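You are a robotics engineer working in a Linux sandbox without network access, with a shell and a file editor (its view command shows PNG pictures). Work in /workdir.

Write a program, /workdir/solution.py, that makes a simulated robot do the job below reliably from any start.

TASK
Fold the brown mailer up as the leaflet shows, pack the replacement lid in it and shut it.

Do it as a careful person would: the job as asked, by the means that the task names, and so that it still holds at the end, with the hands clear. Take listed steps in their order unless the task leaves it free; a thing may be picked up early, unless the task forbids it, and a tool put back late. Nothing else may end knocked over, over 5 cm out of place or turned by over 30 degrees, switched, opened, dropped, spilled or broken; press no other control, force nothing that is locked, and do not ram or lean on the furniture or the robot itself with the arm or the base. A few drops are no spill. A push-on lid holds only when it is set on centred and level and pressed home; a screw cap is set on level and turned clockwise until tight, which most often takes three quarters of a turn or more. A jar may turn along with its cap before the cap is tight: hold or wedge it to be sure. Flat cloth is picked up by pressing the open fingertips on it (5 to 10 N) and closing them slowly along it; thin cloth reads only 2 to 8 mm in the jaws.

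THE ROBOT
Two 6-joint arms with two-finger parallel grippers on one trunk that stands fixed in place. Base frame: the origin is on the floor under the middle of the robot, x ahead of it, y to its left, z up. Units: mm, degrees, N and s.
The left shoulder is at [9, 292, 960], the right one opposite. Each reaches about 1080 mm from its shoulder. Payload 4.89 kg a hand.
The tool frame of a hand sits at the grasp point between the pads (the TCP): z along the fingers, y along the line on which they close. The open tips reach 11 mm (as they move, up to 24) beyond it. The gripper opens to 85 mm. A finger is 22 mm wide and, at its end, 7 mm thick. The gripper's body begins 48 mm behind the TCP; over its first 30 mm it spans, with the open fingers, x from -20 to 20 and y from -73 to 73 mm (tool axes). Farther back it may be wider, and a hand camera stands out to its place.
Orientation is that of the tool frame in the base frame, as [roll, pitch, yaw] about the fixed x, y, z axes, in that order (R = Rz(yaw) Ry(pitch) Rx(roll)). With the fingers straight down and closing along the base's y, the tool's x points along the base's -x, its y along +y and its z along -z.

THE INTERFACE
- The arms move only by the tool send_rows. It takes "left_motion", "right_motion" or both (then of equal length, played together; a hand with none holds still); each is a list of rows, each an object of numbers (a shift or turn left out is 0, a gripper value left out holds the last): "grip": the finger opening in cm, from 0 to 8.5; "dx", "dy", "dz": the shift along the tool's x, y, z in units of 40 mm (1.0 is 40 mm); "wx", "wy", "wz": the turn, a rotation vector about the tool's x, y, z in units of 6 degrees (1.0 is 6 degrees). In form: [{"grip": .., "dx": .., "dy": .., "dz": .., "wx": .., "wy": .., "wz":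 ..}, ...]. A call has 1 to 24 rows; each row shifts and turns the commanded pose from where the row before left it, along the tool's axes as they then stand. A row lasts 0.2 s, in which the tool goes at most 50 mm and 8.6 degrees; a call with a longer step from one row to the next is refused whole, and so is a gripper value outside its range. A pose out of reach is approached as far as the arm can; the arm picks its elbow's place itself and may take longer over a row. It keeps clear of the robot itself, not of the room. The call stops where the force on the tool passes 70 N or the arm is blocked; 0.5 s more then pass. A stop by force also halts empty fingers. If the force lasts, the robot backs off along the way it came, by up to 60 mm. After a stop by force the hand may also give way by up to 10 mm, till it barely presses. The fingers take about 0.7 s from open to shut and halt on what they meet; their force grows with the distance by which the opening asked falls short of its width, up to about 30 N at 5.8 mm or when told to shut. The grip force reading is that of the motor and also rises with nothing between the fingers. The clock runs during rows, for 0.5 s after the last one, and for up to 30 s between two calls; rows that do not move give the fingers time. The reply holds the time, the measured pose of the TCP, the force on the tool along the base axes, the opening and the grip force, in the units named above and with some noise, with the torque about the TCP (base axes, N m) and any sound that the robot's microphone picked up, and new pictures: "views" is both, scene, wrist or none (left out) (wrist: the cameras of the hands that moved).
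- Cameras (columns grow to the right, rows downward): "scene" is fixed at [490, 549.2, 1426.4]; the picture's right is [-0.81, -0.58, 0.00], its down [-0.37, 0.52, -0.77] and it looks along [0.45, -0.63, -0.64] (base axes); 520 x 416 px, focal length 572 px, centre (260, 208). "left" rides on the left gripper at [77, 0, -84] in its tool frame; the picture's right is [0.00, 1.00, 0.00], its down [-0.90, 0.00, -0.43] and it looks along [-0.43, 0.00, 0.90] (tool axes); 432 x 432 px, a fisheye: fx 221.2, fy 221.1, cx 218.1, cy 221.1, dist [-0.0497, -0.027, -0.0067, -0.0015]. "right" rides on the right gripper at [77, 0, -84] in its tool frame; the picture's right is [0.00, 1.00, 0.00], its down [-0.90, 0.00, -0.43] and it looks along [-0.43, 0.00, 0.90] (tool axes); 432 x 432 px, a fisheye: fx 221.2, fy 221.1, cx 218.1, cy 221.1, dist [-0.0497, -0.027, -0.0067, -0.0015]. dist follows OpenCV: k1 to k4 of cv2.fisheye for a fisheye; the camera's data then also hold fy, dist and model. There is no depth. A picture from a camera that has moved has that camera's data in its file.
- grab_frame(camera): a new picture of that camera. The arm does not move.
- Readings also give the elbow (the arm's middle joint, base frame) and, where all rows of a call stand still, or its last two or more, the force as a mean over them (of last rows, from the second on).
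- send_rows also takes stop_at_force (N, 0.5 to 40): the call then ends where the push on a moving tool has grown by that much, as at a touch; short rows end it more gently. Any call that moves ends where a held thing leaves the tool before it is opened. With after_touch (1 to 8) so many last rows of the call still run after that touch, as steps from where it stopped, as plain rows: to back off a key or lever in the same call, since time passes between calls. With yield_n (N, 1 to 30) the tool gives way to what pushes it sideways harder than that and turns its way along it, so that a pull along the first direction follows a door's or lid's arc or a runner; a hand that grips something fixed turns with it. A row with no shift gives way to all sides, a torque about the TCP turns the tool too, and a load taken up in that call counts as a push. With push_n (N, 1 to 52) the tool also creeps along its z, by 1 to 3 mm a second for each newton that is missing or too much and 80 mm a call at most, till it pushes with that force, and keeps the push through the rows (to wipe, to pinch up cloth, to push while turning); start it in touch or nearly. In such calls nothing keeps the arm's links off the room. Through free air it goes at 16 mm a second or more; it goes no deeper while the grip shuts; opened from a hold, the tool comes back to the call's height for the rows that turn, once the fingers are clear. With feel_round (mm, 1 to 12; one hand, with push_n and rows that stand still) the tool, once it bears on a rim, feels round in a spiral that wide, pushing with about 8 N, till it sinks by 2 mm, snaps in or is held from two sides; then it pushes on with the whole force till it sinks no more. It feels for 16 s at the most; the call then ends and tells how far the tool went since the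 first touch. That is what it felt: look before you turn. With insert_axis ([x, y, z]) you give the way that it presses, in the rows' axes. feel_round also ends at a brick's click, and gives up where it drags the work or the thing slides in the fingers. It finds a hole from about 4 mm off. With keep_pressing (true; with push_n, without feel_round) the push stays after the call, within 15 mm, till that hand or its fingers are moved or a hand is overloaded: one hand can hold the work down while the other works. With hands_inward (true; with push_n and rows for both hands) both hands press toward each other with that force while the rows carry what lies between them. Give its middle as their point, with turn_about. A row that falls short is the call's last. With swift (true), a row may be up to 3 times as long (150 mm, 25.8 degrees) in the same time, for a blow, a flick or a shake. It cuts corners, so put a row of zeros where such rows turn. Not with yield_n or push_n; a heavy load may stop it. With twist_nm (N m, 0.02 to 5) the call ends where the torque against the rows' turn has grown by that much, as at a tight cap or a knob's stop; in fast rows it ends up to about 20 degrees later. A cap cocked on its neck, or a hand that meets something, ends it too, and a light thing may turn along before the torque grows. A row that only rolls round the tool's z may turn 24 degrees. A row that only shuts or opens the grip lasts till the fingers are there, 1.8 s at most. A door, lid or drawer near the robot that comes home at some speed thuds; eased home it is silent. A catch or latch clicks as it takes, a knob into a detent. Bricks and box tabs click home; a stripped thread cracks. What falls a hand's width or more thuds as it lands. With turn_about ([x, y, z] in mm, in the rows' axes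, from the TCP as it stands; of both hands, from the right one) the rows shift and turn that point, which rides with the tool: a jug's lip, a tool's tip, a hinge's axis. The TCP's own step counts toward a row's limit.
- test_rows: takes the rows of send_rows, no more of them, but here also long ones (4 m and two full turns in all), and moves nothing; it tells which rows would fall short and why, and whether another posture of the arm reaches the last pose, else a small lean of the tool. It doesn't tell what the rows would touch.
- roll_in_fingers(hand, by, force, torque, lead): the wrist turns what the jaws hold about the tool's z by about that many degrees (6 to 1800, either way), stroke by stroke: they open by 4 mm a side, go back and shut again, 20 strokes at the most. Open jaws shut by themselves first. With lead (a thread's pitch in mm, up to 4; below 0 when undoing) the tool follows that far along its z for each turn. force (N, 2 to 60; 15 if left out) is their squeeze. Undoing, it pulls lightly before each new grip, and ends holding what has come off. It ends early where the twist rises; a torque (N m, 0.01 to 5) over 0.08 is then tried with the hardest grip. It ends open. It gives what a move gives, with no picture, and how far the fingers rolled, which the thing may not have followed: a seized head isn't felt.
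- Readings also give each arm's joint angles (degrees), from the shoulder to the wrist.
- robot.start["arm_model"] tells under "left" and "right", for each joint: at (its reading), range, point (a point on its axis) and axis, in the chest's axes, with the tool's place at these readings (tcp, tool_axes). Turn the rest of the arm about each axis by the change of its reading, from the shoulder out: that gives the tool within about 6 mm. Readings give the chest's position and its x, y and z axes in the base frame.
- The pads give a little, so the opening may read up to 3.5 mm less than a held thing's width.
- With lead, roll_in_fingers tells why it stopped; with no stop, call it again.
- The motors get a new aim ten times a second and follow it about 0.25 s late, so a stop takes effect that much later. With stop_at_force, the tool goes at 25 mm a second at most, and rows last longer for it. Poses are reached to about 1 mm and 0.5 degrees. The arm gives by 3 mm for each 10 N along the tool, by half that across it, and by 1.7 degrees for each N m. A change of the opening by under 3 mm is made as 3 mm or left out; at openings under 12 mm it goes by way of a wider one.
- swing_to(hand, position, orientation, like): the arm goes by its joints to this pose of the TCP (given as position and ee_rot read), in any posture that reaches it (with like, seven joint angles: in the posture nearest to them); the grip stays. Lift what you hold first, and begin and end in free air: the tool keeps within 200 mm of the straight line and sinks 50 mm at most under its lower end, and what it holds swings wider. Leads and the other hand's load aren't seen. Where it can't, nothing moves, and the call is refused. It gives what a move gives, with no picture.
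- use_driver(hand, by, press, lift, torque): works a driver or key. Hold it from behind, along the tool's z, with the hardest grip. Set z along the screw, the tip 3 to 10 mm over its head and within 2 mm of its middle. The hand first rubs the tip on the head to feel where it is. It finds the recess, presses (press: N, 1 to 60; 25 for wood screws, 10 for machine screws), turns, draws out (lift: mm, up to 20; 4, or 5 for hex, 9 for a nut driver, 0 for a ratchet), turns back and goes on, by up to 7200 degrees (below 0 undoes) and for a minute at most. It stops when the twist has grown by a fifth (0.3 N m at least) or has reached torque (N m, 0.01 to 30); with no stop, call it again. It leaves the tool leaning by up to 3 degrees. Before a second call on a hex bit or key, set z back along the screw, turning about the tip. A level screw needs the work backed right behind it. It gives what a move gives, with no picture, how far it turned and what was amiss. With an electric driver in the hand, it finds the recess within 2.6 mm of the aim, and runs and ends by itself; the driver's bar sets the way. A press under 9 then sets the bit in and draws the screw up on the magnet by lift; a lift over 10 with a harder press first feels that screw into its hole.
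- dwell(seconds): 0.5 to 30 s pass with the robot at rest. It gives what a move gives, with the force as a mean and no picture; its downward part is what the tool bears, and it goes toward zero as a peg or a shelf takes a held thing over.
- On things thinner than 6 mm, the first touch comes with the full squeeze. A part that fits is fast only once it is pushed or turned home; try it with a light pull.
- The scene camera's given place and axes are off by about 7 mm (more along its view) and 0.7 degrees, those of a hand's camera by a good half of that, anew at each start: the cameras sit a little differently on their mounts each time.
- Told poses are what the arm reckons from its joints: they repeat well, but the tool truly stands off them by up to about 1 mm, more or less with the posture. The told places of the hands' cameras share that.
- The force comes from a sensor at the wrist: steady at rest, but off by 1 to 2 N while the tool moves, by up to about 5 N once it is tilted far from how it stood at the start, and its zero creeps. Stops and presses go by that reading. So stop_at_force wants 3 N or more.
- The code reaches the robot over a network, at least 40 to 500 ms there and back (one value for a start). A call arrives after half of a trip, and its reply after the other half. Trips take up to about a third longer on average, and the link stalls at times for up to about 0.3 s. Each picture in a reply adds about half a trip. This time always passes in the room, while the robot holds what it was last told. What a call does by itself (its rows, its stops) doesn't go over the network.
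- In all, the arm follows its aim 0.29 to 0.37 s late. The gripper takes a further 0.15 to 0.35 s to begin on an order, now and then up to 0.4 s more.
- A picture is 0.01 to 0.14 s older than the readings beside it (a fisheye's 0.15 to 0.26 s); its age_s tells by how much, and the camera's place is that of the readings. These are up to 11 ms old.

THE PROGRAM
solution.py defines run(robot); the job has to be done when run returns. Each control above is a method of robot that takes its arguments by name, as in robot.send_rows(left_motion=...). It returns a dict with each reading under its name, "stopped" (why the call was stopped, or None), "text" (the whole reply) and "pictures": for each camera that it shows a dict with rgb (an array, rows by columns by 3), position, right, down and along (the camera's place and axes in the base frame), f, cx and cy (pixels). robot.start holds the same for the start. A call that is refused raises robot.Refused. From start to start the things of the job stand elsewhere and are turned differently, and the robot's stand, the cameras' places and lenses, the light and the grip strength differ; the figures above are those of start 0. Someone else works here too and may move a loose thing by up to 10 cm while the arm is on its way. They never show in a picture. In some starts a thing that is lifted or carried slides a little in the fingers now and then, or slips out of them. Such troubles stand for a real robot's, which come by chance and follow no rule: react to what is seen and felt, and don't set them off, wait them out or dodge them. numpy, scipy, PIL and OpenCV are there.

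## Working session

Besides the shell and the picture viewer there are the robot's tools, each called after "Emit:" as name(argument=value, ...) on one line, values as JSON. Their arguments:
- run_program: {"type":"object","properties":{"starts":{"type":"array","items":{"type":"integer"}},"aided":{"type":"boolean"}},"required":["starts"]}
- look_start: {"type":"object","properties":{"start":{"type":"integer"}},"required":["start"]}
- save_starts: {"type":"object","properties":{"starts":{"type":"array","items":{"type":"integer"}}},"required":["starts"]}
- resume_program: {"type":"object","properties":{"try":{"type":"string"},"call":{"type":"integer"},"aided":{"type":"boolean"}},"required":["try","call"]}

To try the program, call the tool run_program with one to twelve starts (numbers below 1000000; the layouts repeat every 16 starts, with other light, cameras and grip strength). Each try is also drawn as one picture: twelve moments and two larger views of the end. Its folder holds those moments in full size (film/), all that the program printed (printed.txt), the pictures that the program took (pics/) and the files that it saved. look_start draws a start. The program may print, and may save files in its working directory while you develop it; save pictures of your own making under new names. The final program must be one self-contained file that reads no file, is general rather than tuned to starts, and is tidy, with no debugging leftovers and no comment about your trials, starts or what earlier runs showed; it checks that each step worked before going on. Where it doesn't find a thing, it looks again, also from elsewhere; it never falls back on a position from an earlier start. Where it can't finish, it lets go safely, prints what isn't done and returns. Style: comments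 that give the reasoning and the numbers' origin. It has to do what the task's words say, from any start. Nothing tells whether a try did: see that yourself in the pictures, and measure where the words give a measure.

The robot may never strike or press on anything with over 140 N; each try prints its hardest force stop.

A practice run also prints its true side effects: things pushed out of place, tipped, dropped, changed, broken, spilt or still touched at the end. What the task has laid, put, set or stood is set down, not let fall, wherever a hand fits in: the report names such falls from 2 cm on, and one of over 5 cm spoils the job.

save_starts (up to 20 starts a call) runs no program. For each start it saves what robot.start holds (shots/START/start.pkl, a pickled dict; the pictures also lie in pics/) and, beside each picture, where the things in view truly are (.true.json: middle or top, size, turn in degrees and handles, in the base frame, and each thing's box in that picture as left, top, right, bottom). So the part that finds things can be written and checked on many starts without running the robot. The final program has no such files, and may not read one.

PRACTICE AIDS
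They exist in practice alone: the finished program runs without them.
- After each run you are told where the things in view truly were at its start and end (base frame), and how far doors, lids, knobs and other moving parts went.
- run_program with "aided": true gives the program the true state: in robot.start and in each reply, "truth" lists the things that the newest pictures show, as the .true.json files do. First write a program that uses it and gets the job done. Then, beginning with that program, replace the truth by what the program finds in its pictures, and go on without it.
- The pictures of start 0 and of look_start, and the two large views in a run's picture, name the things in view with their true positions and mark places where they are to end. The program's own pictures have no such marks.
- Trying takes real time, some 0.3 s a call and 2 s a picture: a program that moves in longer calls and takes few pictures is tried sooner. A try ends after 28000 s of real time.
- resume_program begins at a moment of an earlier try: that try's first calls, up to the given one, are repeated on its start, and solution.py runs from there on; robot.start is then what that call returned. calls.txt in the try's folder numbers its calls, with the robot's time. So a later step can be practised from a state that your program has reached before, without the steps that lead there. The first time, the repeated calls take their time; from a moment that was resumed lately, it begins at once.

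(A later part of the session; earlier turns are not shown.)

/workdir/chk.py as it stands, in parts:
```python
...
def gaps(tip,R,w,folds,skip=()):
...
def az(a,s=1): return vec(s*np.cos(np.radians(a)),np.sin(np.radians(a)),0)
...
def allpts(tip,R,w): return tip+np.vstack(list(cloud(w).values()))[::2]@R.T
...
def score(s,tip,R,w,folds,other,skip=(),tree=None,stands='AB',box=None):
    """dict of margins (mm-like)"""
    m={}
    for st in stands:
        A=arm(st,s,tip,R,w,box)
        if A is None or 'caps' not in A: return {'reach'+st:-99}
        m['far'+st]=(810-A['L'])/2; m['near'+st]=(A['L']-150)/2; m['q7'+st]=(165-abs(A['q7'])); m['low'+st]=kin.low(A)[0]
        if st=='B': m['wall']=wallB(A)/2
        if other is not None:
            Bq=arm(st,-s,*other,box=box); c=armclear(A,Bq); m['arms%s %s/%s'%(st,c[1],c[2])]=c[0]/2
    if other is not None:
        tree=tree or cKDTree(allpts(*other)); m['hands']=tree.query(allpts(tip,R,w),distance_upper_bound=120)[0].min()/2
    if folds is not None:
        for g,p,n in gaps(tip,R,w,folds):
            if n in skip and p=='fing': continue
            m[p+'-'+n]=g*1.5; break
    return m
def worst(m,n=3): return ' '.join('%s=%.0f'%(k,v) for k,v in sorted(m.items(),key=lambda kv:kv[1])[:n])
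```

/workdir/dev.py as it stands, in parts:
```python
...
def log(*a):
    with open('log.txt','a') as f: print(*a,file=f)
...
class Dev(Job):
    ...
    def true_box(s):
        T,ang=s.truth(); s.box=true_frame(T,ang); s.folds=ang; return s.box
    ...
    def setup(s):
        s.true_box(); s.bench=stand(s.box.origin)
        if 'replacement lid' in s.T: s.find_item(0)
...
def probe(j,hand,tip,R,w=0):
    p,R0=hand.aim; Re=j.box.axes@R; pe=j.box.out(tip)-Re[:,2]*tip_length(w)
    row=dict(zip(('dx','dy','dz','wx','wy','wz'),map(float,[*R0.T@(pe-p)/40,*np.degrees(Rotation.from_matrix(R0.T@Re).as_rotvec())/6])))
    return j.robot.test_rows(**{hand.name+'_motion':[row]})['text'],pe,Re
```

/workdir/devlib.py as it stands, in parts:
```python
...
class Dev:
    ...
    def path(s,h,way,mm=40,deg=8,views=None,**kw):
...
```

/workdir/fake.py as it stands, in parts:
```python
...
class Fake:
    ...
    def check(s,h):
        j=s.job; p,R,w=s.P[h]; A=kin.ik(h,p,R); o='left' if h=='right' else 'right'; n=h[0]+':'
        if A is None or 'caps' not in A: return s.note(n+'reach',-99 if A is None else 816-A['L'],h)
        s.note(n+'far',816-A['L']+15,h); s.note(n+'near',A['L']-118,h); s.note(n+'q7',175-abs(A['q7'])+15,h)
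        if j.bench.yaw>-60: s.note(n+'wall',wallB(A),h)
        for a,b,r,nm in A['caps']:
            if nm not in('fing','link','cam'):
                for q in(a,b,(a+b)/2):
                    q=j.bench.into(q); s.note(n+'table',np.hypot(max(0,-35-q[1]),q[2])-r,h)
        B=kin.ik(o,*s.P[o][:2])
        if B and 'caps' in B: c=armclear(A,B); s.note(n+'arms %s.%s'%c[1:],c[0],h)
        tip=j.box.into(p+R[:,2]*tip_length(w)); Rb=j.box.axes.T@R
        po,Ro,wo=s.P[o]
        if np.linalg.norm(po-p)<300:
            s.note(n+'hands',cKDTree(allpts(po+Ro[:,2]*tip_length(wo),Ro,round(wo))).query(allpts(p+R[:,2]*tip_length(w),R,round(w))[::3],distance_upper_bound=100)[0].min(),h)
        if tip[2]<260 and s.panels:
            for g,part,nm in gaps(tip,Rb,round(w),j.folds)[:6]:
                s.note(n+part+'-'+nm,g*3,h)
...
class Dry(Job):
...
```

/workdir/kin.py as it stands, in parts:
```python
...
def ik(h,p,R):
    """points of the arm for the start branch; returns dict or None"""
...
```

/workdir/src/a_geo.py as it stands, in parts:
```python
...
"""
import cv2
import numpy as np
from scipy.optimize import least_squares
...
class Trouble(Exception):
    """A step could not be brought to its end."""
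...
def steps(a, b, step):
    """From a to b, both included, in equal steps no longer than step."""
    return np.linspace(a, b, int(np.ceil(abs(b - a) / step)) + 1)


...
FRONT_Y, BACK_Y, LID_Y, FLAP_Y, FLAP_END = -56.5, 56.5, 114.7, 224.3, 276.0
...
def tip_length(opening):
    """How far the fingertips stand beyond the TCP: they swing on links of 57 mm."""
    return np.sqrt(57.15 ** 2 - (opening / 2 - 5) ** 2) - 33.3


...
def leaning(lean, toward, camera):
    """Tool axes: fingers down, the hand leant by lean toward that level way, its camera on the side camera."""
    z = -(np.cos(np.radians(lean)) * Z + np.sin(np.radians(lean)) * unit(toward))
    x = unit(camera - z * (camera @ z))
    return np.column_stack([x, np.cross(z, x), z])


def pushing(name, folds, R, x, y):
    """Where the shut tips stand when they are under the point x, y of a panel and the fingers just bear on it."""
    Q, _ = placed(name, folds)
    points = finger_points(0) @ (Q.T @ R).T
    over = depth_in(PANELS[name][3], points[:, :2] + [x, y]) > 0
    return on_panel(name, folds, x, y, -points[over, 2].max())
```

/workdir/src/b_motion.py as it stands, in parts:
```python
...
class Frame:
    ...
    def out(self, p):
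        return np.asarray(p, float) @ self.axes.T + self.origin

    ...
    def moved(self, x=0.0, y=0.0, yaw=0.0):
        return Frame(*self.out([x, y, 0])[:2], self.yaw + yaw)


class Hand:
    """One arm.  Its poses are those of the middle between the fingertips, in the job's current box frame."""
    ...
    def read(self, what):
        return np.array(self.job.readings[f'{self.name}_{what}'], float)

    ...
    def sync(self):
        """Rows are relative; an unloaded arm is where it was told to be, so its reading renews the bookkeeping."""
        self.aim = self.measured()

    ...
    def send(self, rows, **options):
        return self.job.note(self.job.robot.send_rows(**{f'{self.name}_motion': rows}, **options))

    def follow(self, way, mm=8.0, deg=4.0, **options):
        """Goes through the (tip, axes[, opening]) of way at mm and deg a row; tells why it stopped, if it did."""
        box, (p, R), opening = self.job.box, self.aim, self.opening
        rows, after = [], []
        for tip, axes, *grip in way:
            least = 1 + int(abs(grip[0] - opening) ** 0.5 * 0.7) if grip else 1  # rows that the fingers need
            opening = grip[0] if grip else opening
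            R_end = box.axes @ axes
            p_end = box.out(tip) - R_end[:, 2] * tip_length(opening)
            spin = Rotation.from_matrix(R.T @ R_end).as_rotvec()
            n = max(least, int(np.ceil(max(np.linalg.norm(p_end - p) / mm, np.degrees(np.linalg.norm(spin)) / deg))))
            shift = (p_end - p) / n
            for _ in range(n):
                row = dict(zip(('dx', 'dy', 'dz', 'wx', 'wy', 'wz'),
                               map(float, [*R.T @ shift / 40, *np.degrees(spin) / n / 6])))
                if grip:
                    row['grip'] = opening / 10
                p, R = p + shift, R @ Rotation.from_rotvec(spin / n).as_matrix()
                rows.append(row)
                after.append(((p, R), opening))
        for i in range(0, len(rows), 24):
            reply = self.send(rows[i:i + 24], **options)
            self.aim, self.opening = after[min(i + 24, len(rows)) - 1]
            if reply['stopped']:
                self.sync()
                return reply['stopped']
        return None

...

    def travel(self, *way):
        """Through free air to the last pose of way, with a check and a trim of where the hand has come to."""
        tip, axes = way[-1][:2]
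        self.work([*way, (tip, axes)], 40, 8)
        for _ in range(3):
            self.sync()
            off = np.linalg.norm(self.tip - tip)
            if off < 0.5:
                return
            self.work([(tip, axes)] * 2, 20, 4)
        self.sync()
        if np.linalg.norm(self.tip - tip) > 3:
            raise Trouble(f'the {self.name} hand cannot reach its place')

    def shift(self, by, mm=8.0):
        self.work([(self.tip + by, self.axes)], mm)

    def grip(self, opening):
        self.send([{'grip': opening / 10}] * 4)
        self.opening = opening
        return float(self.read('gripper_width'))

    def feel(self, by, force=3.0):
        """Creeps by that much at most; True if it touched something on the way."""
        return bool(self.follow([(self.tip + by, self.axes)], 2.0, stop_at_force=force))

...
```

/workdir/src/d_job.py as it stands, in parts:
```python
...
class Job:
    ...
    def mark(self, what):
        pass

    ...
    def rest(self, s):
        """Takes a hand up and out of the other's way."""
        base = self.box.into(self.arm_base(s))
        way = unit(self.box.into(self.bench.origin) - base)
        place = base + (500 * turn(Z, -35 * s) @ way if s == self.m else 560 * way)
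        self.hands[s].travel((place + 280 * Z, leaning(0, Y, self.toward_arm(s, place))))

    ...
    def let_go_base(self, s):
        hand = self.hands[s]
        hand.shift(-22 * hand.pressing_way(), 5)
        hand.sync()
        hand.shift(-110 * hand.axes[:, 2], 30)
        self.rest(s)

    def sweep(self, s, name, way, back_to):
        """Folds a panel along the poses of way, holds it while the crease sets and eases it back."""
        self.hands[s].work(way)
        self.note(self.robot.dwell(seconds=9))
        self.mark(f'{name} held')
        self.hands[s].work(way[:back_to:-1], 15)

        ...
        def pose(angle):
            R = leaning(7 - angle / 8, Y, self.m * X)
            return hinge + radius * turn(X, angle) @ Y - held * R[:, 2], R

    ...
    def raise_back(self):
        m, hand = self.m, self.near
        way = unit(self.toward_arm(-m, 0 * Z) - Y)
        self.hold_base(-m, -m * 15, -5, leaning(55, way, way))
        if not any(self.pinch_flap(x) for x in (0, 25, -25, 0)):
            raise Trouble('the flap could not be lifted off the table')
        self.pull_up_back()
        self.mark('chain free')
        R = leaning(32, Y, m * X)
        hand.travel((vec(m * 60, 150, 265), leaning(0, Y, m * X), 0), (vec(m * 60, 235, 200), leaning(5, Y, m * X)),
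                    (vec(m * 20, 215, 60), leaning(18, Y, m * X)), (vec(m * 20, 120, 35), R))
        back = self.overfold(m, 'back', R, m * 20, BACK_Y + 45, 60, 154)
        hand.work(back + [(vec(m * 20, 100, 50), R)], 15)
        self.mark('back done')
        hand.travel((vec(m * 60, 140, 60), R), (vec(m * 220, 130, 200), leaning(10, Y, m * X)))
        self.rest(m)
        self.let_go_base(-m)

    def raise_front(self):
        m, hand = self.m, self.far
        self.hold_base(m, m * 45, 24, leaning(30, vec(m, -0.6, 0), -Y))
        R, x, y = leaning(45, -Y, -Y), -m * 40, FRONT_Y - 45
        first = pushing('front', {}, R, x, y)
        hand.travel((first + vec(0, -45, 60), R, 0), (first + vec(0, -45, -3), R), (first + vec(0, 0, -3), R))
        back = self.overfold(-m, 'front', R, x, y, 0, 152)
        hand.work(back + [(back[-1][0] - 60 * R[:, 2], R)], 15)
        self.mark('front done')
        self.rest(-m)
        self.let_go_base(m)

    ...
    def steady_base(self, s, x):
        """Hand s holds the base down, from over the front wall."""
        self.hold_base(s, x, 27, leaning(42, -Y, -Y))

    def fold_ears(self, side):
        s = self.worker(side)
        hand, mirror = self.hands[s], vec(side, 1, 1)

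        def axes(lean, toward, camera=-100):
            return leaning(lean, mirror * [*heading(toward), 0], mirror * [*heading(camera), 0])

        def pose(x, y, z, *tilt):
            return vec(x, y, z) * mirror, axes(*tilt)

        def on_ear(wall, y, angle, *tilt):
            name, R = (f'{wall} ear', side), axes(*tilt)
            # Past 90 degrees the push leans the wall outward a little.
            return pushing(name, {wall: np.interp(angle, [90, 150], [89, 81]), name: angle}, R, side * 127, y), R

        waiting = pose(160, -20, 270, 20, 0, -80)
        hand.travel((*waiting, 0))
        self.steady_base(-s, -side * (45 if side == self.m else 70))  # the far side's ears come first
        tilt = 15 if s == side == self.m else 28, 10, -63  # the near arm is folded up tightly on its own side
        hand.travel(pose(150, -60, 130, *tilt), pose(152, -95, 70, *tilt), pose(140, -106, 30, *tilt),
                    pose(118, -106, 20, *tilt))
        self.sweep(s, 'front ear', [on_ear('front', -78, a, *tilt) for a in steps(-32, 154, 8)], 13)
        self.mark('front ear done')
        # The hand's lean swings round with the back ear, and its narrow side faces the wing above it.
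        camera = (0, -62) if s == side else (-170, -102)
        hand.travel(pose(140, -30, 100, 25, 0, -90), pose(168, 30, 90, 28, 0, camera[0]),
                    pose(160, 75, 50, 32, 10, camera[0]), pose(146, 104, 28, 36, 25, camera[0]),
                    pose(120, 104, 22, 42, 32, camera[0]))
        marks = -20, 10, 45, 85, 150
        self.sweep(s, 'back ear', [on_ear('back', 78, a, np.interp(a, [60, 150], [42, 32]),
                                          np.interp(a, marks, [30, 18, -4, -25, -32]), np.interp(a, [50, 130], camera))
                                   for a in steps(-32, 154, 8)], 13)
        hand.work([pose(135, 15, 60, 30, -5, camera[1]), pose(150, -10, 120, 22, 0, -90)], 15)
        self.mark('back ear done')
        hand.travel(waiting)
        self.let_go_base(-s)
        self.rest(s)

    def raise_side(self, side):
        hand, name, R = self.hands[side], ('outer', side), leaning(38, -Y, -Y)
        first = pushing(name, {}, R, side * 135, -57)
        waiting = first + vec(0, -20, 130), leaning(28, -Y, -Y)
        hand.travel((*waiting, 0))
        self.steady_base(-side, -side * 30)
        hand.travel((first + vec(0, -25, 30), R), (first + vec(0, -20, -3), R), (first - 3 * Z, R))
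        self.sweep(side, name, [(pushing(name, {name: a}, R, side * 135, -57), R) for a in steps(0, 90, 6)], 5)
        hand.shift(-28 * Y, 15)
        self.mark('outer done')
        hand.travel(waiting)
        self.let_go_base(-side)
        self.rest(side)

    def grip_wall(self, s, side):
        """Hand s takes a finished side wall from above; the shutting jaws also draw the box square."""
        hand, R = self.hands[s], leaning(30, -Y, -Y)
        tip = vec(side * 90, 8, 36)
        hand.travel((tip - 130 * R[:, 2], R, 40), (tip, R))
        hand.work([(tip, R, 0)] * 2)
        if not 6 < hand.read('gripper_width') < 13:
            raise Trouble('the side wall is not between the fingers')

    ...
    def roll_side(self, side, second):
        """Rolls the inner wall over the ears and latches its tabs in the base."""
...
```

```bash
cd /workdir && cat > t2.py <<'E'
from chk import *
import re
for p,R,t in pickle.load(open('runs/042_start3/probe.pkl','rb')):
    A=kin.ik('left',p,R); m=re.search(r'short by ([\d.]+)',t)
    if A is None or 'caps' not in A: print('none'); continue
    W1=A['W1']; B=vec(60,420,960)
    print('%5s L %3d flex %3d q2 %3d W1 r %3d z %3d | W r %3d z %3d'%(m.group(1) if m else '-',A['L'],A['flex'],A['q2'],np.hypot(*(W1-B)[:2]),W1[2],np.hypot(*(A['W']-B)[:2]),A['W'][2]))
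E
python3 t2.py | sort -k3 -n | awk 'NR%2==0'
```

```text
none
102.0 L  41 flex 176 q2 160 W1 r  13 z 920 | W r 151 z 979
 82.0 L  44 flex 175 q2  54 W1 r  44 z 956 | W r 189 z 1000
 68.0 L  67 flex 171 q2  35 W1 r  68 z 957 | W r 207 z 1000
 68.0 L  68 flex 171 q2  31 W1 r  68 z 962 | W r 209 z 1000
 80.0 L  73 flex 170 q2  36 W1 r  74 z 953 | W r 210 z 1000
 94.0 L  73 flex 170 q2  60 W1 r  64 z 922 | W r 198 z 979
 75.0 L  81 flex 169 q2  60 W1 r  69 z 917 | W r 199 z 979
 91.0 L  81 flex 169 q2  58 W1 r  71 z 919 | W r 202 z 979
 34.0 L  87 flex 168 q2   8 W1 r  83 z 988 | W r 210 z 1049
103.0 L  89 flex 168 q2  74 W1 r  61 z 894 | W r 192 z 957
 59.0 L  91 flex 167 q2  28 W1 r  91 z 957 | W r 226 z 1000
 77.0 L  92 flex 167 q2  53 W1 r  83 z 918 | W r 210 z 979
 28.0 L  95 flex 167 q2 -18 W1 r  68 z 1027 | W r 207 z 1070
 66.0 L 106 flex 165 q2  48 W1 r  97 z 917 | W r 221 z 979
 72.0 L 124 flex 163 q2  30 W1 r 123 z 944 | W r 254 z 979
 55.0 L 125 flex 162 q2  -8 W1 r 107 z 1025 | W r 246 z 1019
 64.0 L 126 flex 162 q2  39 W1 r 121 z 925 | W r 245 z 979
 31.0 L 129 flex 162 q2  -1 W1 r 117 z 1014 | W r 254 z 1019
 77.0 L 130 flex 162 q2  34 W1 r 128 z 935 | W r 255 z 979
 42.0 L 131 flex 162 q2  25 W1 r 131 z 955 | W r 258 z 1000
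 54.0 L 131 flex 162 q2  22 W1 r 131 z 962 | W r 261 z 1000
 75.0 L 133 flex 161 q2  51 W1 r 117 z 896 | W r 237 z 957
 34.0 L 135 flex 161 q2  17 W1 r 134 z 973 | W r 256 z 1027
 91.0 L 137 flex 161 q2  44 W1 r 128 z 909 | W r 253 z 957
 60.0 L 139 flex 160 q2  34 W1 r 136 z 931 | W r 261 z 979
 18.0 L 142 flex 160 q2   6 W1 r 136 z 1001 | W r 261 z 1049
 32.0 L 143 flex 160 q2  23 W1 r 143 z 959 | W r 270 z 1000
 75.0 L 145 flex 159 q2  45 W1 r 134 z 903 | W r 256 z 957
 39.0 L 150 flex 159 q2  34 W1 r 147 z 928 | W r 269 z 979
    - L 154 flex 158 q2   1 W1 r 144 z 1015 | W r 278 z 1019
 63.0 L 155 flex 158 q2  45 W1 r 143 z 899 | W r 261 z 957
    - L 156 flex 158 q2  23 W1 r 156 z 957 | W r 281 z 1000
    - L 159 flex 158 q2  -3 W1 r 143 z 1029 | W r 270 z 1070
    - L 167 flex 156 q2   1 W1 r 156 z 1019 | W r 289 z 1019
    - L 176 flex 155 q2  26 W1 r 175 z 947 | W r 301 z 979
    - L 179 flex 155 q2   4 W1 r 170 z 1015 | W r 301 z 1019
    - L 183 flex 154 q2  22 W1 r 183 z 961 | W r 312 z 979
    - L 191 flex 153 q2  24 W1 r 191 z 955 | W r 317 z 979
    - L 191 flex 153 q2 -17 W1 r 144 z 1085 | W r 278 z 1089
    - L 200 flex 151 q2  25 W1 r 200 z 950 | W r 325 z 979
    - L 201 flex 151 q2   4 W1 r 191 z 1025 | W r 317 z 1049
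```

```bash
cd /workdir && sed -i "s/s.note(n+'near',A\['L'\]-118,h)/s.note(n+'near',A['L']-140,h)/" fake.py && sed -i "s/m\['near'+st\]=(A\['L'\]-150)\/2/m['near'+st]=(A['L']-155)\/2/" chk.py && python3 - <<'E'
s=open('src/d_job.py').read()
old=s[s.index("    def raise_side(self, side):"):s.index("    def grip_wall(")]
new='''    def raise_side(self, side):
        """Lifts an outer side wall by its front edge, where that overhangs the table."""
        way = vec(-0.3 * side, -1, 0) if side == self.m else -Y  # keeps the near wrist off its own shoulder
        hand, name, R = self.hands[side], ('outer', side), leaning(36, way, -Y)
        first = pushing(name, {}, R, side * 135, -57)
        waiting = first + vec(0, -10, 130), leaning(25, way, -Y)
        hand.travel((*waiting, 0))
        self.steady_base(-side, -side * 36)
        hand.travel((first + vec(0, -22, 30), R), (first + vec(0, -18, -3), R), (first - 3 * Z, R))
        self.sweep(side, name, [(pushing(name, {name: a}, R, side * 135, -57), R) for a in steps(0, 90, 6)], 5)
        hand.shift(-25 * Y, 15)
        self.mark('outer done')
        hand.travel(waiting)
        self.let_go_base(-side)
        self.rest(side)

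'''
s=s.replace(old,new)
s=s.replace("self.steady_base(-s, -side * (45 if side == self.m else 70))","self.steady_base(-s, -side * (38 if side == self.m else 70))")
open('src/d_job.py','w').write(s)
E
cat > t1.py <<'E'
from fake import *
import fake
Hand.bear=lambda *a: True
for st in 'BA':
  for off in ((0,0,0),(-8,-10,-3)):
    f={'front':88,'back':88,'lid':-10,'flap':3}; f.update({(n,s):90 for n in('front ear','back ear') for s in(1,-1)})
    j=Dry(st,f); j.limit=35; j.box=j.box.moved(*off)
    og=fake.gaps; fake.gaps=lambda *a: [g for g in og(*a) if not (g[1]=='fing' and g[2] in ('Lo','Ro','Lt','Rt','Li','Ri','base'))]
    j.raise_side(-1); j.mark('end'); j.raise_side(1); j.mark('end');  fake.gaps=og
E
time python3 t1.py
```

```text
B ('outer', -1) held :: r:link-Rfe=-3[36 27 9] l:fing-front=4[-111 -57  43] l:fing-Lfe=4[-111 -57  43] r:body-front=8[36 27 9] l:arms w3.w3=27[-111 -57  43] r:link-front=9[36 27 9] l:link-front=11[-135 -57 -22]
B outer done :: l:fing-front=4[-111 -57  43] l:fing-Lfe=4[-111 -57  43] l:arms w3.w3=27[-111 -57  43] l:link-front=11[-138 -57  20]
B end :: r:link-Rfe=1[36 28 14] r:body-front=11[36 28 14]
B ('outer', 1) held :: l:link-Lfe=-3[-36 27  9] r:fing-Rfe=3[108 -57 43] r:fing-front=4[108 -57 43] l:body-front=8[-36 27  9] l:link-front=9[-36 27  9]
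B outer done :: r:fing-Rfe=3[108 -57 43] r:fing-front=4[108 -57 43]
B end :: l:link-Lfe=1[-36 28 14] l:body-front=11[-36 28 14]
B ('outer', -1) held :: r:link-Rfe=-3[36 27 9] l:fing-front=4[-111 -57  43] l:fing-Lfe=4[-111 -57  43] r:body-front=8[36 27 9] l:arms w3.w3=27[-111 -57  43] r:link-front=9[36 27 9] l:link-front=11[-135 -57 -22]
B outer done :: l:fing-front=4[-111 -57  43] l:fing-Lfe=4[-111 -57  43] l:arms w3.w3=27[-111 -57  43] l:link-front=11[-138 -57  20]
B end :: r:link-Rfe=1[36 28 14] r:body-front=11[36 28 14]
B ('outer', 1) held :: l:link-Lfe=-3[-36 27  9] r:fing-Rfe=4[108 -57 43] r:fing-front=4[108 -57 43] l:body-front=8[-36 27  9] l:link-front=9[-36 27  9]
B outer done :: r:fing-Rfe=4[108 -57 43] r:fing-front=4[108 -57 43]
B end :: l:link-Lfe=1[-36 28 14] l:body-front=11[-36 28 14]
A ('outer', -1) held :: r:link-Rfe=-3[36 27 9] l:fing-front=4[-111 -57  43] l:fing-Lfe=4[-111 -57  43] r:body-front=8[36 27 9] l:arms w3.w3=27[-111 -57  43] r:link-front=9[36 27 9] l:link-front=11[-135 -57 -22]
A outer done :: l:fing-front=4[-111 -57  43] l:fing-Lfe=4[-111 -57  43] l:arms w3.w3=27[-111 -57  43] l:link-front=11[-138 -57  20]
A end :: r:link-Rfe=1[36 28 14] r:body-front=11[36 28 14]
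A ('outer', 1) held :: l:link-Lfe=-3[-36 27  9] r:fing-Rfe=4[108 -57 43] r:fing-front=4[108 -57 43] l:body-front=8[-36 27  9] l:link-front=9[-36 27  9]
A outer done :: r:fing-Rfe=4[108 -57 43] r:fing-front=4[108 -57 43]
A end :: l:link-Lfe=1[-36 28 14] l:body-front=11[-36 28 14]
A ('outer', -1) held :: r:link-Rfe=-3[36 27 9] l:fing-front=4[-111 -57  43] l:fing-Lfe=4[-111 -57  43] r:body-front=8[36 27 9] l:arms w3.w3=27[-111 -57  43] r:link-front=9[36 27 9] r:arms w3.w2=30[ 36 -47 99]
A outer done :: l:fing-front=4[-111 -57  43] l:fing-Lfe=4[-111 -57  43] l:arms w3.w3=27[-111 -57  43] l:link-front=11[-138 -57  20]
A end :: r:link-Rfe=1[36 28 14] r:arms w2.w2=31[ 36 -43 113] r:body-front=11[36 28 14]
A ('outer', 1) held :: l:link-Lfe=-3[-36 27  9] r:fing-Rfe=4[108 -57 43] r:fing-front=4[108 -57 43] l:body-front=8[-36 27  9] l:link-front=9[-36 27  9]
A outer done :: r:fing-Rfe=4[108 -57 43] r:fing-front=4[108 -57 43]
A end :: l:link-Lfe=1[-36 28 14] l:body-front=11[-36 28 14]
real	0m11.507s
user	0m11.655s
sys	0m0.052s
```

```bash
cd /workdir && cat > solution.py <<'E'
import sys,time
sys.path.insert(0,'/workdir')
from dev import *
def run(robot):
    j=Dev(robot); j.setup(); j.quiet=('edge','flap','chain','ear done')
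    try:
        j.raise_side(-1); j.raise_side(1); j.mark('outer'); j.true_box()
        j.roll_side(1,False); j.true_box(); j.roll_side(-1,True); j.mark('end')
    except Trouble as e: log('TROUBLE',e); j.mark('trouble')
E
```

```text
(no output)
```

Emit:
resume_program(try="041_start3", call=309, aided=true)

```text
start 3: the program ran to its end; ended at 698 s after 153 calls; force stops 0; side effects: post box right inner is still touched; picture: runs/043_start3/film.png
truly, at the start (base frame, mm): brown mailer middle [598.0, 566.0, 741.0], turned 8.0 degrees; replacement lid middle [691.0, 350.0, 756.0], turned 157.0 degrees; brown mailer inside top [597.0, 570.0, 743.0], turned 8.0 degrees; brown mailer left wall top middle [444.0, 544.0, 741.0], turned to 0.0 degrees (shut 90.0, open 0.0); brown mailer left outer wall middle [476.0, 549.0, 741.0], turned to -0.0 degrees (shut 90.0, open 0.0); brown mailer left inner wall middle [413.0, 540.0, 741.0], turned to 0.0 degrees (shut 90.0, open 0.0); brown mailer left back ear middle [472.0, 633.0, 741.0], turned to 0.0 degrees (shut 90.0, open 0.0); brown mailer left front ear middle [496.0, 467.0, 741.0], turned to -0.0 degrees (shut 90.0, open 0.0); brown mailer back wall middle [586.0, 651.0, 741.0], turned to -0.0 degrees (shut 90.0, open 0.0); brown mailer left lid wing middle [471.0, 720.0, 741.0], turned to 0.0 degrees (shut 90.0, open 0.0); brown mailer front wall middle [610.0, 482.0, 741.0], turned to 0.0 degrees (shut 90.0, open 0.0); brown mailer lid middle [574.0, 734.0, 741.0], turned to -0.0 degrees (shut 90.0, open 0.0); brown mailer right outer wall middle [719.0, 584.0, 741.0], turned to -0.0 degrees (shut 90.0, open 0.0); brown mailer right back ear middle [699.0, 666.0, 741.0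], turned to 0.0 degrees (shut 90.0, open 0.0); brown mailer tuck flap middle [562.0, 814.0, 741.0], turned to -0.0 degrees (shut 90.0, open 0.0); brown mailer right front ear middle [723.0, 499.0, 741.0], turned to -0.0 degrees (shut 90.0, open 0.0)
truly, at the end (base frame, mm): brown mailer middle [537.0, 428.0, 742.0], turned -46.0 degrees; replacement lid middle [920.0, 339.0, 756.0], turned 163.0 degrees; brown mailer inside top [540.0, 431.0, 743.0], turned -46.0 degrees; brown mailer right inner wall middle [647.0, 315.0, 773.0], turned to 67.4 degrees (shut 90.0, open 0.0); brown mailer right wall top middle [645.0, 317.0, 743.0], turned to 22.7 degrees (shut 90.0, open 0.0); brown mailer right front ear middle [577.0, 331.0, 774.0], turned to 73.0 degrees (shut 90.0, open 0.0); brown mailer right outer wall middle [622.0, 340.0, 741.0], turned to -0.0 degrees (shut 90.0, open 0.0); brown mailer right back ear middle [629.0, 385.0, 772.0], turned to 78.0 degrees (shut 90.0, open 0.0); brown mailer right lid wing middle [666.0, 409.0, 853.0], turned to 0.0 degrees (shut 90.0, open 0.0); brown mailer front wall middle [492.0, 384.0, 770.0], turned to 77.4 degrees (shut 90.0, open 0.0); brown mailer back wall middle [580.0, 470.0, 770.0], turned to 82.9 degrees (shut 90.0, open 0.0); brown mailer tuck flap middle [608.0, 497.0, 929.0], turned to 2.8 degrees (shut 90.0, open 0.0); brown mailer lid middle [594.0, 483.0, 852.0], turned to -8.6 degrees (shut 90.0, open 0.0); brown mailer left lid wing middle [522.0, 557.0, 853.0], turned to 0.0 degrees (shut 90.0, open 0.0); brown mailer left inner wall middle [427.0, 542.0, 808.0], turned to -0.0 degrees (shut 90.0, open 0.0); brown mailer left wall top middle [442.0, 526.0, 786.0], turned to -0.0 degrees (shut 90.0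, open 0.0)
truly, parts that move: brown mailer left wall top turns from 90 (shut) to 0 (open) degrees: 0 at the start, 0 to 0 on the way, -0 at the end; brown mailer left outer wall turns from 90 (shut) to 0 (open) degrees: -0 at the start, -0 to 86.9 on the way, 47.3 at the end; brown mailer left inner wall turns from 90 (shut) to 0 (open) degrees: 0 at the start, 0 to 0 on the way, -0 at the end; brown mailer left back ear turns from 90 (shut) to 0 (open) degrees: 0 at the start, -49.2 to 150.6 on the way, 89.4 at the end; brown mailer left front ear turns from 90 (shut) to 0 (open) degrees: -0 at the start, -56.2 to 154.1 on the way, 85.5 at the end; brown mailer back wall turns from 90 (shut) to 0 (open) degrees: -0 at the start, -0 to 152.2 on the way, 82.9 at the end; brown mailer left lid wing turns from 90 (shut) to 0 (open) degrees: 0 at the start, 0 to 0 on the way, 0 at the end; brown mailer front wall turns from 90 (shut) to 0 (open) degrees: 0 at the start, 0 to 154.1 on the way, 77.4 at the end
```

```bash
cd /workdir && ./lastlog 260
```

```text
/workdir/runs/043_start3/
#22 ('outer', -1) held: off [-0.3  0.2] -0.3 | Lbe=90 Lfe=92 Lo=87 Rbe=90 Rfe=85 back=77 flap=3 front=88 lid=-9 | l F[-2 -3 -3] w0.0 r F[ 2  2 31] w0.0
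#27 outer done: off [-0.2 -0.1] -0.3 | Lbe=90 Lfe=92 Lo=48 Rbe=90 Rfe=85 back=77 front=88 lid=-9 | l F[ 0  0 -1] w0.0 r F[ 2  2 31] w0.0
#55 ('outer', 1) held: off [0.2 0.1] -0.0 | Lbe=90 Lfe=88 Lo=48 Rbe=90 Rfe=90 Ro=90 back=77 flap=3 front=88 lid=-9 | l F[-2  3 30] w0.0 r F[ 3 -2 -2] w0.0
#60 outer done: off [0.2 0.2] -0.0 | Lbe=90 Lfe=88 Lo=48 Rbe=90 Rfe=90 Ro=50 back=77 flap=3 front=88 lid=-9 | l F[-3  4 30] w0.0 r F[ 1 -1 -1] w0.0
#77 outer: off [0.3 0.1] 0.1 | Lbe=90 Lfe=88 Lo=48 Rfe=90 back=77 flap=3 front=88 lid=-9 | l F[0 0 0] w0.0 r F[ 0  1 -1] w0.0
#97 inner level: off [-0.  -0.5] 0.3 | Lbe=90 Lfe=88 Lo=48 Rbe=96 Rfe=90 Ri=18 Ro=90 Rt=66 back=78 front=88 lid=-9 | l F[ 0 -1  4] w46.8 r F[ 2  2 31] w0.0
   STOP stopped in row 6 (left hand): the held thing left the tool; the commanded pose is now the measured one
#105 inner down: off [-0.  -0.8] 0.5 | Lbe=90 Lfe=87 Lo=48 Rfe=90 Ri=103 Ro=89 Rt=56 back=80 front=88 lid=-9 | l F[-1 -1  2] w26.0 r F[ 2  1 31] w0.0
#109 tabs over: off [ 0.2 -0.8] 0.5 | Lbe=90 Lfe=87 Lo=48 Rbe=90 Rfe=90 Ri=120 Ro=90 Rt=57 back=81 front=88 lid=-9 | l F[-10  -1  -4] w27.6 r F[ 3  1 31] w0.0
#113 tabs in: off [ 0.6 -1. ] 0.5 | Lbe=90 Lfe=87 Lo=48 Rbe=90 Rfe=90 Ri=119 Ro=90 Rt=61 back=81 front=89 lid=-9 | l F[-17   0   9] w30.0 r F[ 4  1 31] w0.0
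#117 let go: off [ 0.6 -0.9] 0.5 | Lbe=90 Lfe=86 Lo=48 Rbe=87 Rfe=90 Ri=70 Ro=52 Rt=36 back=82 front=89 lid=-9 | l F[0 0 0] w26.8 r F[ 4  0 31] w0.0
#128 pressed 0: off [ 0.4 -1.1] 0.7 | Lbe=90 Lfe=86 Lo=48 Rbe=87 Rfe=90 Ri=82 Ro=50 Rt=37 back=82 front=89 lid=-9 | l F[-2 -5 22] w0.0 r F[ 4  1 31] w0.0
TROUBLE the side wall is not between the fingers
#153 trouble: off [-69.   19.1] 0.1 | Lfe=86 Rbe=78 Rfe=73 Ri=67 Rt=23 back=83 flap=3 front=77 lid=-9 | l F[0 1 0] w46.0 r F[ 2 -1  2] w2.9
```

```bash
cd /workdir && python3 - <<'E'
s=open('src/b_motion.py').read()
old=s[s.index("    def follow(self"):s.index("    def travel(self")]
new='''    def follow(self, way, mm=8.0, deg=4.0, carrying=False, **options):
        """Goes through the (tip, axes[, opening]) of way at mm and deg a row; tells why it stopped, if it did."""
        box, (p, R), opening = self.job.box, self.aim, self.opening
        rows, after = [], []
        for k, (tip, axes, *grip) in enumerate(way):
            least = 1 + int(abs(grip[0] - opening) ** 0.5 * 0.7) if grip else 1  # rows that the fingers need
            opening = grip[0] if grip else opening
            R_end = box.axes @ axes
            p_end = box.out(tip) - R_end[:, 2] * tip_length(opening)
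            spin = Rotation.from_matrix(R.T @ R_end).as_rotvec()
            n = max(least, int(np.ceil(max(np.linalg.norm(p_end - p) / mm, np.degrees(np.linalg.norm(spin)) / deg))))
            shift = (p_end - p) / n
            for _ in range(n):
                row = dict(zip(('dx', 'dy', 'dz', 'wx', 'wy', 'wz'),
                               map(float, [*R.T @ shift / 40, *np.degrees(spin) / n / 6])))
                if grip:
                    row['grip'] = opening / 10
                p, R = p + shift, R @ Rotation.from_rotvec(spin / n).as_matrix()
                rows.append(row)
                after.append(((p, R), opening, k))
        for i in range(0, len(rows), 24):
            stopped = self.send(rows[i:i + 24], **options)['stopped']
            row = re.search(r'row (\\d+)', stopped or '')
            self.aim, self.opening, k = after[i + int(row.group(1)) - 1 if row else min(i + 24, len(rows)) - 1]
            if stopped:
                self.sync()
                if 'left the tool' in stopped and not carrying:  # card that has only brushed the pads
                    return self.follow(way[k:], mm, deg, **options)
                return stopped
        return None

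    def work(self, way, mm=8.0, deg=4.0):
        """Like follow, where a stop means that something is in the way."""
        stopped = self.follow(way, mm, deg)
        if stopped:
            raise Trouble(f'the {self.name} hand was stopped: {stopped}')

'''
s=s.replace(old,new)
open('src/b_motion.py','w').write(s)
s=open('src/a_geo.py').read()
s=s.replace('import cv2\n','import re\n\nimport cv2\n')
open('src/a_geo.py','w').write(s)
s=open('src/d_job.py').read()
s=s.replace('''        self.mark('front ear done')
''','''        self.mark('front ear done')
        if last:
            hand.travel(pose(118, -45, 85, *tilt), pose(85, -90, 80, *tilt))
            self.square_wall(s, 'front', axes(*tilt), side * 74, FRONT_Y - 44)
            hand.travel(pose(85, -90, 85, *tilt))
''')
s=s.replace('''        self.mark('back ear done')
''','''        self.mark('back ear done')
        if last:
            around = [pose(170, 30, 80, 30, 0, -30), pose(160, 85, 45, 36, 20, 0), pose(125, 96, 30, 46, 36, 0)]
            hand.travel(*around)
            self.square_wall(s, 'back', around[-1][1], side * 78, BACK_Y + 30)
            hand.travel(*around[::-1])
''')
s=s.replace("    def fold_ears(self, side):\n",'''    def square_wall(self, s, name, R, x, y):
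        """Folding the ears leaves their wall leaning out; pushes it back until the ears stand on the base."""
        hand = self.hands[s]
        start, end = (pushing(name, {name: angle}, R, x, y) for angle in (62, 104))
        hand.travel((start, R))
        if not hand.feel(end - start, 3.5):
            raise Trouble(f'the {name} wall was not felt')
        self.mark(f'{name} squared {hand.true_tip} {pushing(name, {name: 92}, R, x, y)}')
        hand.work([(start, R)], 6)

    def fold_ears(self, side, last):
''')
s=s.replace("BACK_Y + 45, 60, 154)","BACK_Y + 45, 60, 153)").replace("x, y, 0, 152)","x, y, 0, 149)")
open('src/d_job.py','w').write(s)
E
cat > t1.py <<'E'
from fake import *
import fake
for st in 'BA':
    j=Dry(st,{'front':84,'back':80,'lid':-10,'flap':3,('front ear',1):90,('back ear',1):90}); j.limit=40
    def mk(what,m=j.mark):
        m(what)
        if what=='front ear done': j.folds['front ear',-1]=90
        if what=='back ear done': j.folds['back ear',-1]=90
    j.mark=mk
    og=fake.gaps; fake.gaps=lambda *a: [g for g in og(*a) if not (g[1]=='fing' and g[2] in('base','Ro','Lo','Rt','Lt','Ri','Li'))]
    j.fold_ears(-1,True); j.mark('end');  fake.gaps=og
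E
time python3 t1.py
```

```text
B front ear held :: r:link-Rfe=-3[38 27 9] l:fing-Lfe=-3[-129 -69  23] r:body-front=6[38 27 9] l:hands=19[-63 -30 27] r:cam-front=8[38 27 9] l:link-Lfe=10[-129 -69  23] r:link-front=12[38 27 9]
B front ear done :: l:hands=19[-63 -30 27]
B front squared [-74.  -82.4  37.1] [-74.  -72.3  46.1] :: l:fing-front=2[-74 -82 37] l:fing-Lfe=3[-74 -82 37] l:link-front=11[-74 -95 31] l:link-Lfe=12[-74 -90 33]
B back ear held :: l:fing-Lbe=-3[-128  65  23] l:fing-Lfe=4[-81 21 26] l:fing-front=6[-74 -87 35] l:link-Lw=7[-116  98  22] l:link-Lfe=9[-81 21 26] l:link-front=11[-74 -87 35] l:fing-back=12[-61 35 27]
B back ear done :: l:fing-Lfe=4[-81 21 26] l:link-Lfe=9[-81 21 26] l:fing-back=12[-61 35 27]
B back squared [-78.   71.   27.2] [-78.   65.4  31.8] :: l:fing-back=-3[-78 71 27] l:link-Lw=-3[-101  90  26] l:body-Lw=-3[-78 76 25] l:fing-Lbe=-1[-78 71 27] l:fing-lid=6[-78 71 27] l:fing-Lw=6[-78 71 27] l:link-lid=8[-78 76 25]
B end :: l:body-Lw=-3[-78 75 25] l:link-Lw=-3[-78 75 25] r:link-Rfe=-2[38 28 14] l:fing-back=1[-78 75 25] l:fing-Lbe=2[-78 75 25] r:body-front=8[38 28 14] l:link-lid=8[-78 75 25]
A front ear held :: r:link-Rfe=-3[38 27 9] l:fing-Lfe=-3[-129 -69  23] r:body-front=6[38 27 9] l:hands=19[-63 -30 27] r:cam-front=8[38 27 9] l:link-Lfe=10[-129 -69  23] r:link-front=12[38 27 9]
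A front ear done :: l:hands=19[-63 -30 27]
A front squared [-74.  -82.4  37.1] [-74.  -72.3  46.1] :: l:fing-front=2[-74 -82 37] l:fing-Lfe=3[-74 -82 37] l:link-front=11[-74 -95 31] l:link-Lfe=12[-74 -90 33]
A back ear held :: l:fing-Lbe=-3[-128  65  23] l:fing-Lfe=4[-81 21 26] l:fing-front=6[-74 -87 35] l:link-Lw=7[-116  98  22] l:link-Lfe=9[-81 21 26] l:link-front=11[-74 -87 35] l:fing-back=12[-61 35 27]
A back ear done :: l:fing-Lfe=4[-81 21 26] l:link-Lfe=9[-81 21 26] l:fing-back=12[-61 35 27]
A back squared [-78.   71.   27.2] [-78.   65.4  31.8] :: l:fing-back=-3[-78 71 27] l:link-Lw=-3[-101  90  26] l:body-Lw=-3[-78 76 25] l:fing-Lbe=-1[-78 71 27] l:fing-lid=6[-78 71 27] l:fing-Lw=6[-78 71 27] l:link-lid=8[-78 76 25]
A end :: l:body-Lw=-3[-78 75 25] l:link-Lw=-3[-78 75 25] r:link-Rfe=-2[38 28 14] l:fing-back=1[-78 75 25] l:fing-Lbe=2[-78 75 25] r:body-front=8[38 28 14] l:link-lid=8[-78 75 25]
real	0m9.235s
user	0m8.796s
sys	0m0.150s
```

```bash
cd /workdir && cat > t2.py <<'E'
from chk import *
import itertools,sys
res=[]
Rh=leaning(42,-Y,-Y); other=(vec(38,27,9),Rh,0); tree=cKDTree(allpts(*other))
for lean,a,cam in itertools.product(eval(sys.argv[1]),(35,45,55,65,75),(0,-30,-60,-90,-120)):
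    R=leaning(lean,az(a,-1),az(cam,-1)); M={}
    for back,lid in ((74,-12),(92,-10)):
        f={'front':88,'back':back,'lid':lid}; f.update({(n,s):90 for n in('front ear','back ear') for s in(1,-1)})
        tip=pushing('back',f,R,-82,56.5+27)
        m=score(-1,tip,R,0,None,other,tree=tree)
        for g,p,n in gaps(tip,R,0,f):
            if p=='fing' and n in('back','Lbe'): continue
            m[p+n]=g; break
        for k,v in m.items(): M[k]=min(v,M.get(k,99))
    res.append((round(min(M.values())),lean,a,cam,worst(M,4)))
res.sort(reverse=True)
for r in res[:8]: print(r)
E
(python3 t2.py '(42,48)' > o1.txt &  python3 t2.py '(54,60)' > o2.txt; wait); cat o1.txt o2.txt
```

```text
(-3, 48, 75, 0, 'linkLw=-3 fingLw=13 lowA=28 lowB=28')
(-3, 48, 75, -30, 'linkLw=-3 finglid=12 farA=27 lowA=28')
(-3, 48, 75, -60, 'linklid=-3 finglid=11 farA=27 lowA=33')
(-3, 48, 75, -90, 'camLw=-3 farA=28 lowA=48 lowB=48')
(-3, 48, 75, -120, 'camLw=-3 camflap=10 farA=27 lowA=48')
(-3, 48, 65, 0, 'linkLw=-3 lowA=29 lowB=29 farA=35')
(-3, 48, 65, -30, 'linkLw=-3 lowA=27 lowB=27 farA=34')
(-3, 48, 65, -60, 'linkLw=-3 finglid=11 lowA=30 lowB=30')
(9, 60, 35, -120, 'linkLw=9 finglid=17 lowA=18 lowB=18')
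(8, 60, 55, -90, 'linkLw=8 finglid=13 lowA=14 lowB=14')
(7, 60, 65, -90, 'camLw=7 farA=12 finglid=14 lowA=19')
(5, 60, 75, -60, 'farA=5 linkLw=8 lowA=11 lowB=11')
(5, 54, 55, -90, 'linkLw=5 finglid=13 lowA=25 lowB=25')
(4, 60, 75, -90, 'camLw=4 farA=5 fingLw=14 armsA upper/w3=22')
(4, 60, 65, -60, 'linkLw=4 lowA=9 lowB=9 farA=12')
(3, 60, 45, -90, 'linkLw=3 lowA=10 lowB=10 finglid=13')
```

```bash
cd /workdir && cat > t2.py <<'E'
from chk import *
import itertools,sys
res=[]
Rh=leaning(42,-Y,-Y); other=(vec(38,27,9),Rh,0); tree=cKDTree(allpts(*other))
for x,lean,a,cam,h in itertools.product(eval(sys.argv[1]),(34,40,46),(90,105),(180,-160),(35,50)):
    R=leaning(lean,az(a),az(cam)); M={}
    for back,lid in ((74,-10),(92,-10)):
        f={'front':88,'back':back,'lid':lid}; f.update({(n,s):90 for n in('front ear','back ear') for s in(1,-1)})
        tip=pushing('back',f,R,x,56.5+h)
        m=score(-1,tip,R,0,None,other,tree=tree)
        for g,p,n in gaps(tip,R,0,f):
            if p=='fing': continue
            m[p+n+str(back)]=g; break
        for k,v in m.items(): M[k]=min(v,M.get(k,99))
    res.append((round(min(M.values())),x,lean,a,cam,h,worst(M,4)))
res.sort(reverse=True)
for r in res[:8]: print(r)
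E
(python3 t2.py '(-60,)' > o1.txt &  python3 t2.py '(-20,)' > o2.txt; wait); cat o1.txt o2.txt
```

```text
(-3, -60, 46, 105, 180, 50, 'linkLw74=-3 linkLw92=7 farA=28 hands=39')
(-3, -60, 46, 105, 180, 35, 'linkLw74=-3 linkLw92=10 farA=30 lowA=39')
(-3, -60, 46, 105, -160, 50, 'linkLw74=-3 linklid92=8 farA=27 hands=40')
(-3, -60, 46, 105, -160, 35, 'linkLw74=-3 linklid92=11 farA=29 lowA=38')
(-3, -60, 46, 90, 180, 50, 'linkflap74=-3 linklid92=11 farA=23 hands=38')
(-3, -60, 46, 90, 180, 35, 'linklid74=-3 linklid92=14 farA=25 lowA=39')
(-3, -60, 46, 90, -160, 50, 'linkflap74=-3 linklid92=10 farA=22 hands=39')
(-3, -60, 46, 90, -160, 35, 'linklid74=-3 linklid92=13 farA=24 hands=39')
(-3, -20, 46, 105, 180, 50, 'linkflap74=-3 linklid92=7 farA=26 hands=27')
(-3, -20, 46, 105, 180, 35, 'linklid74=-3 linklid92=10 hands=26 farA=28')
(-3, -20, 46, 105, -160, 50, 'linkflap74=-3 linklid92=8 farA=26 hands=29')
(-3, -20, 46, 105, -160, 35, 'linklid74=-3 linklid92=11 hands=26 farA=28')
(-3, -20, 46, 90, 180, 50, 'linkflap74=-3 linklid92=11 farA=19 hands=26')
(-3, -20, 46, 90, 180, 35, 'linklid74=-3 linklid92=14 farA=21 hands=25')
(-3, -20, 46, 90, -160, 50, 'linkflap74=-3 linklid92=10 farA=19 hands=28')
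(-3, -20, 46, 90, -160, 35, 'linklid74=-3 linklid92=13 farA=21 hands=25')
```

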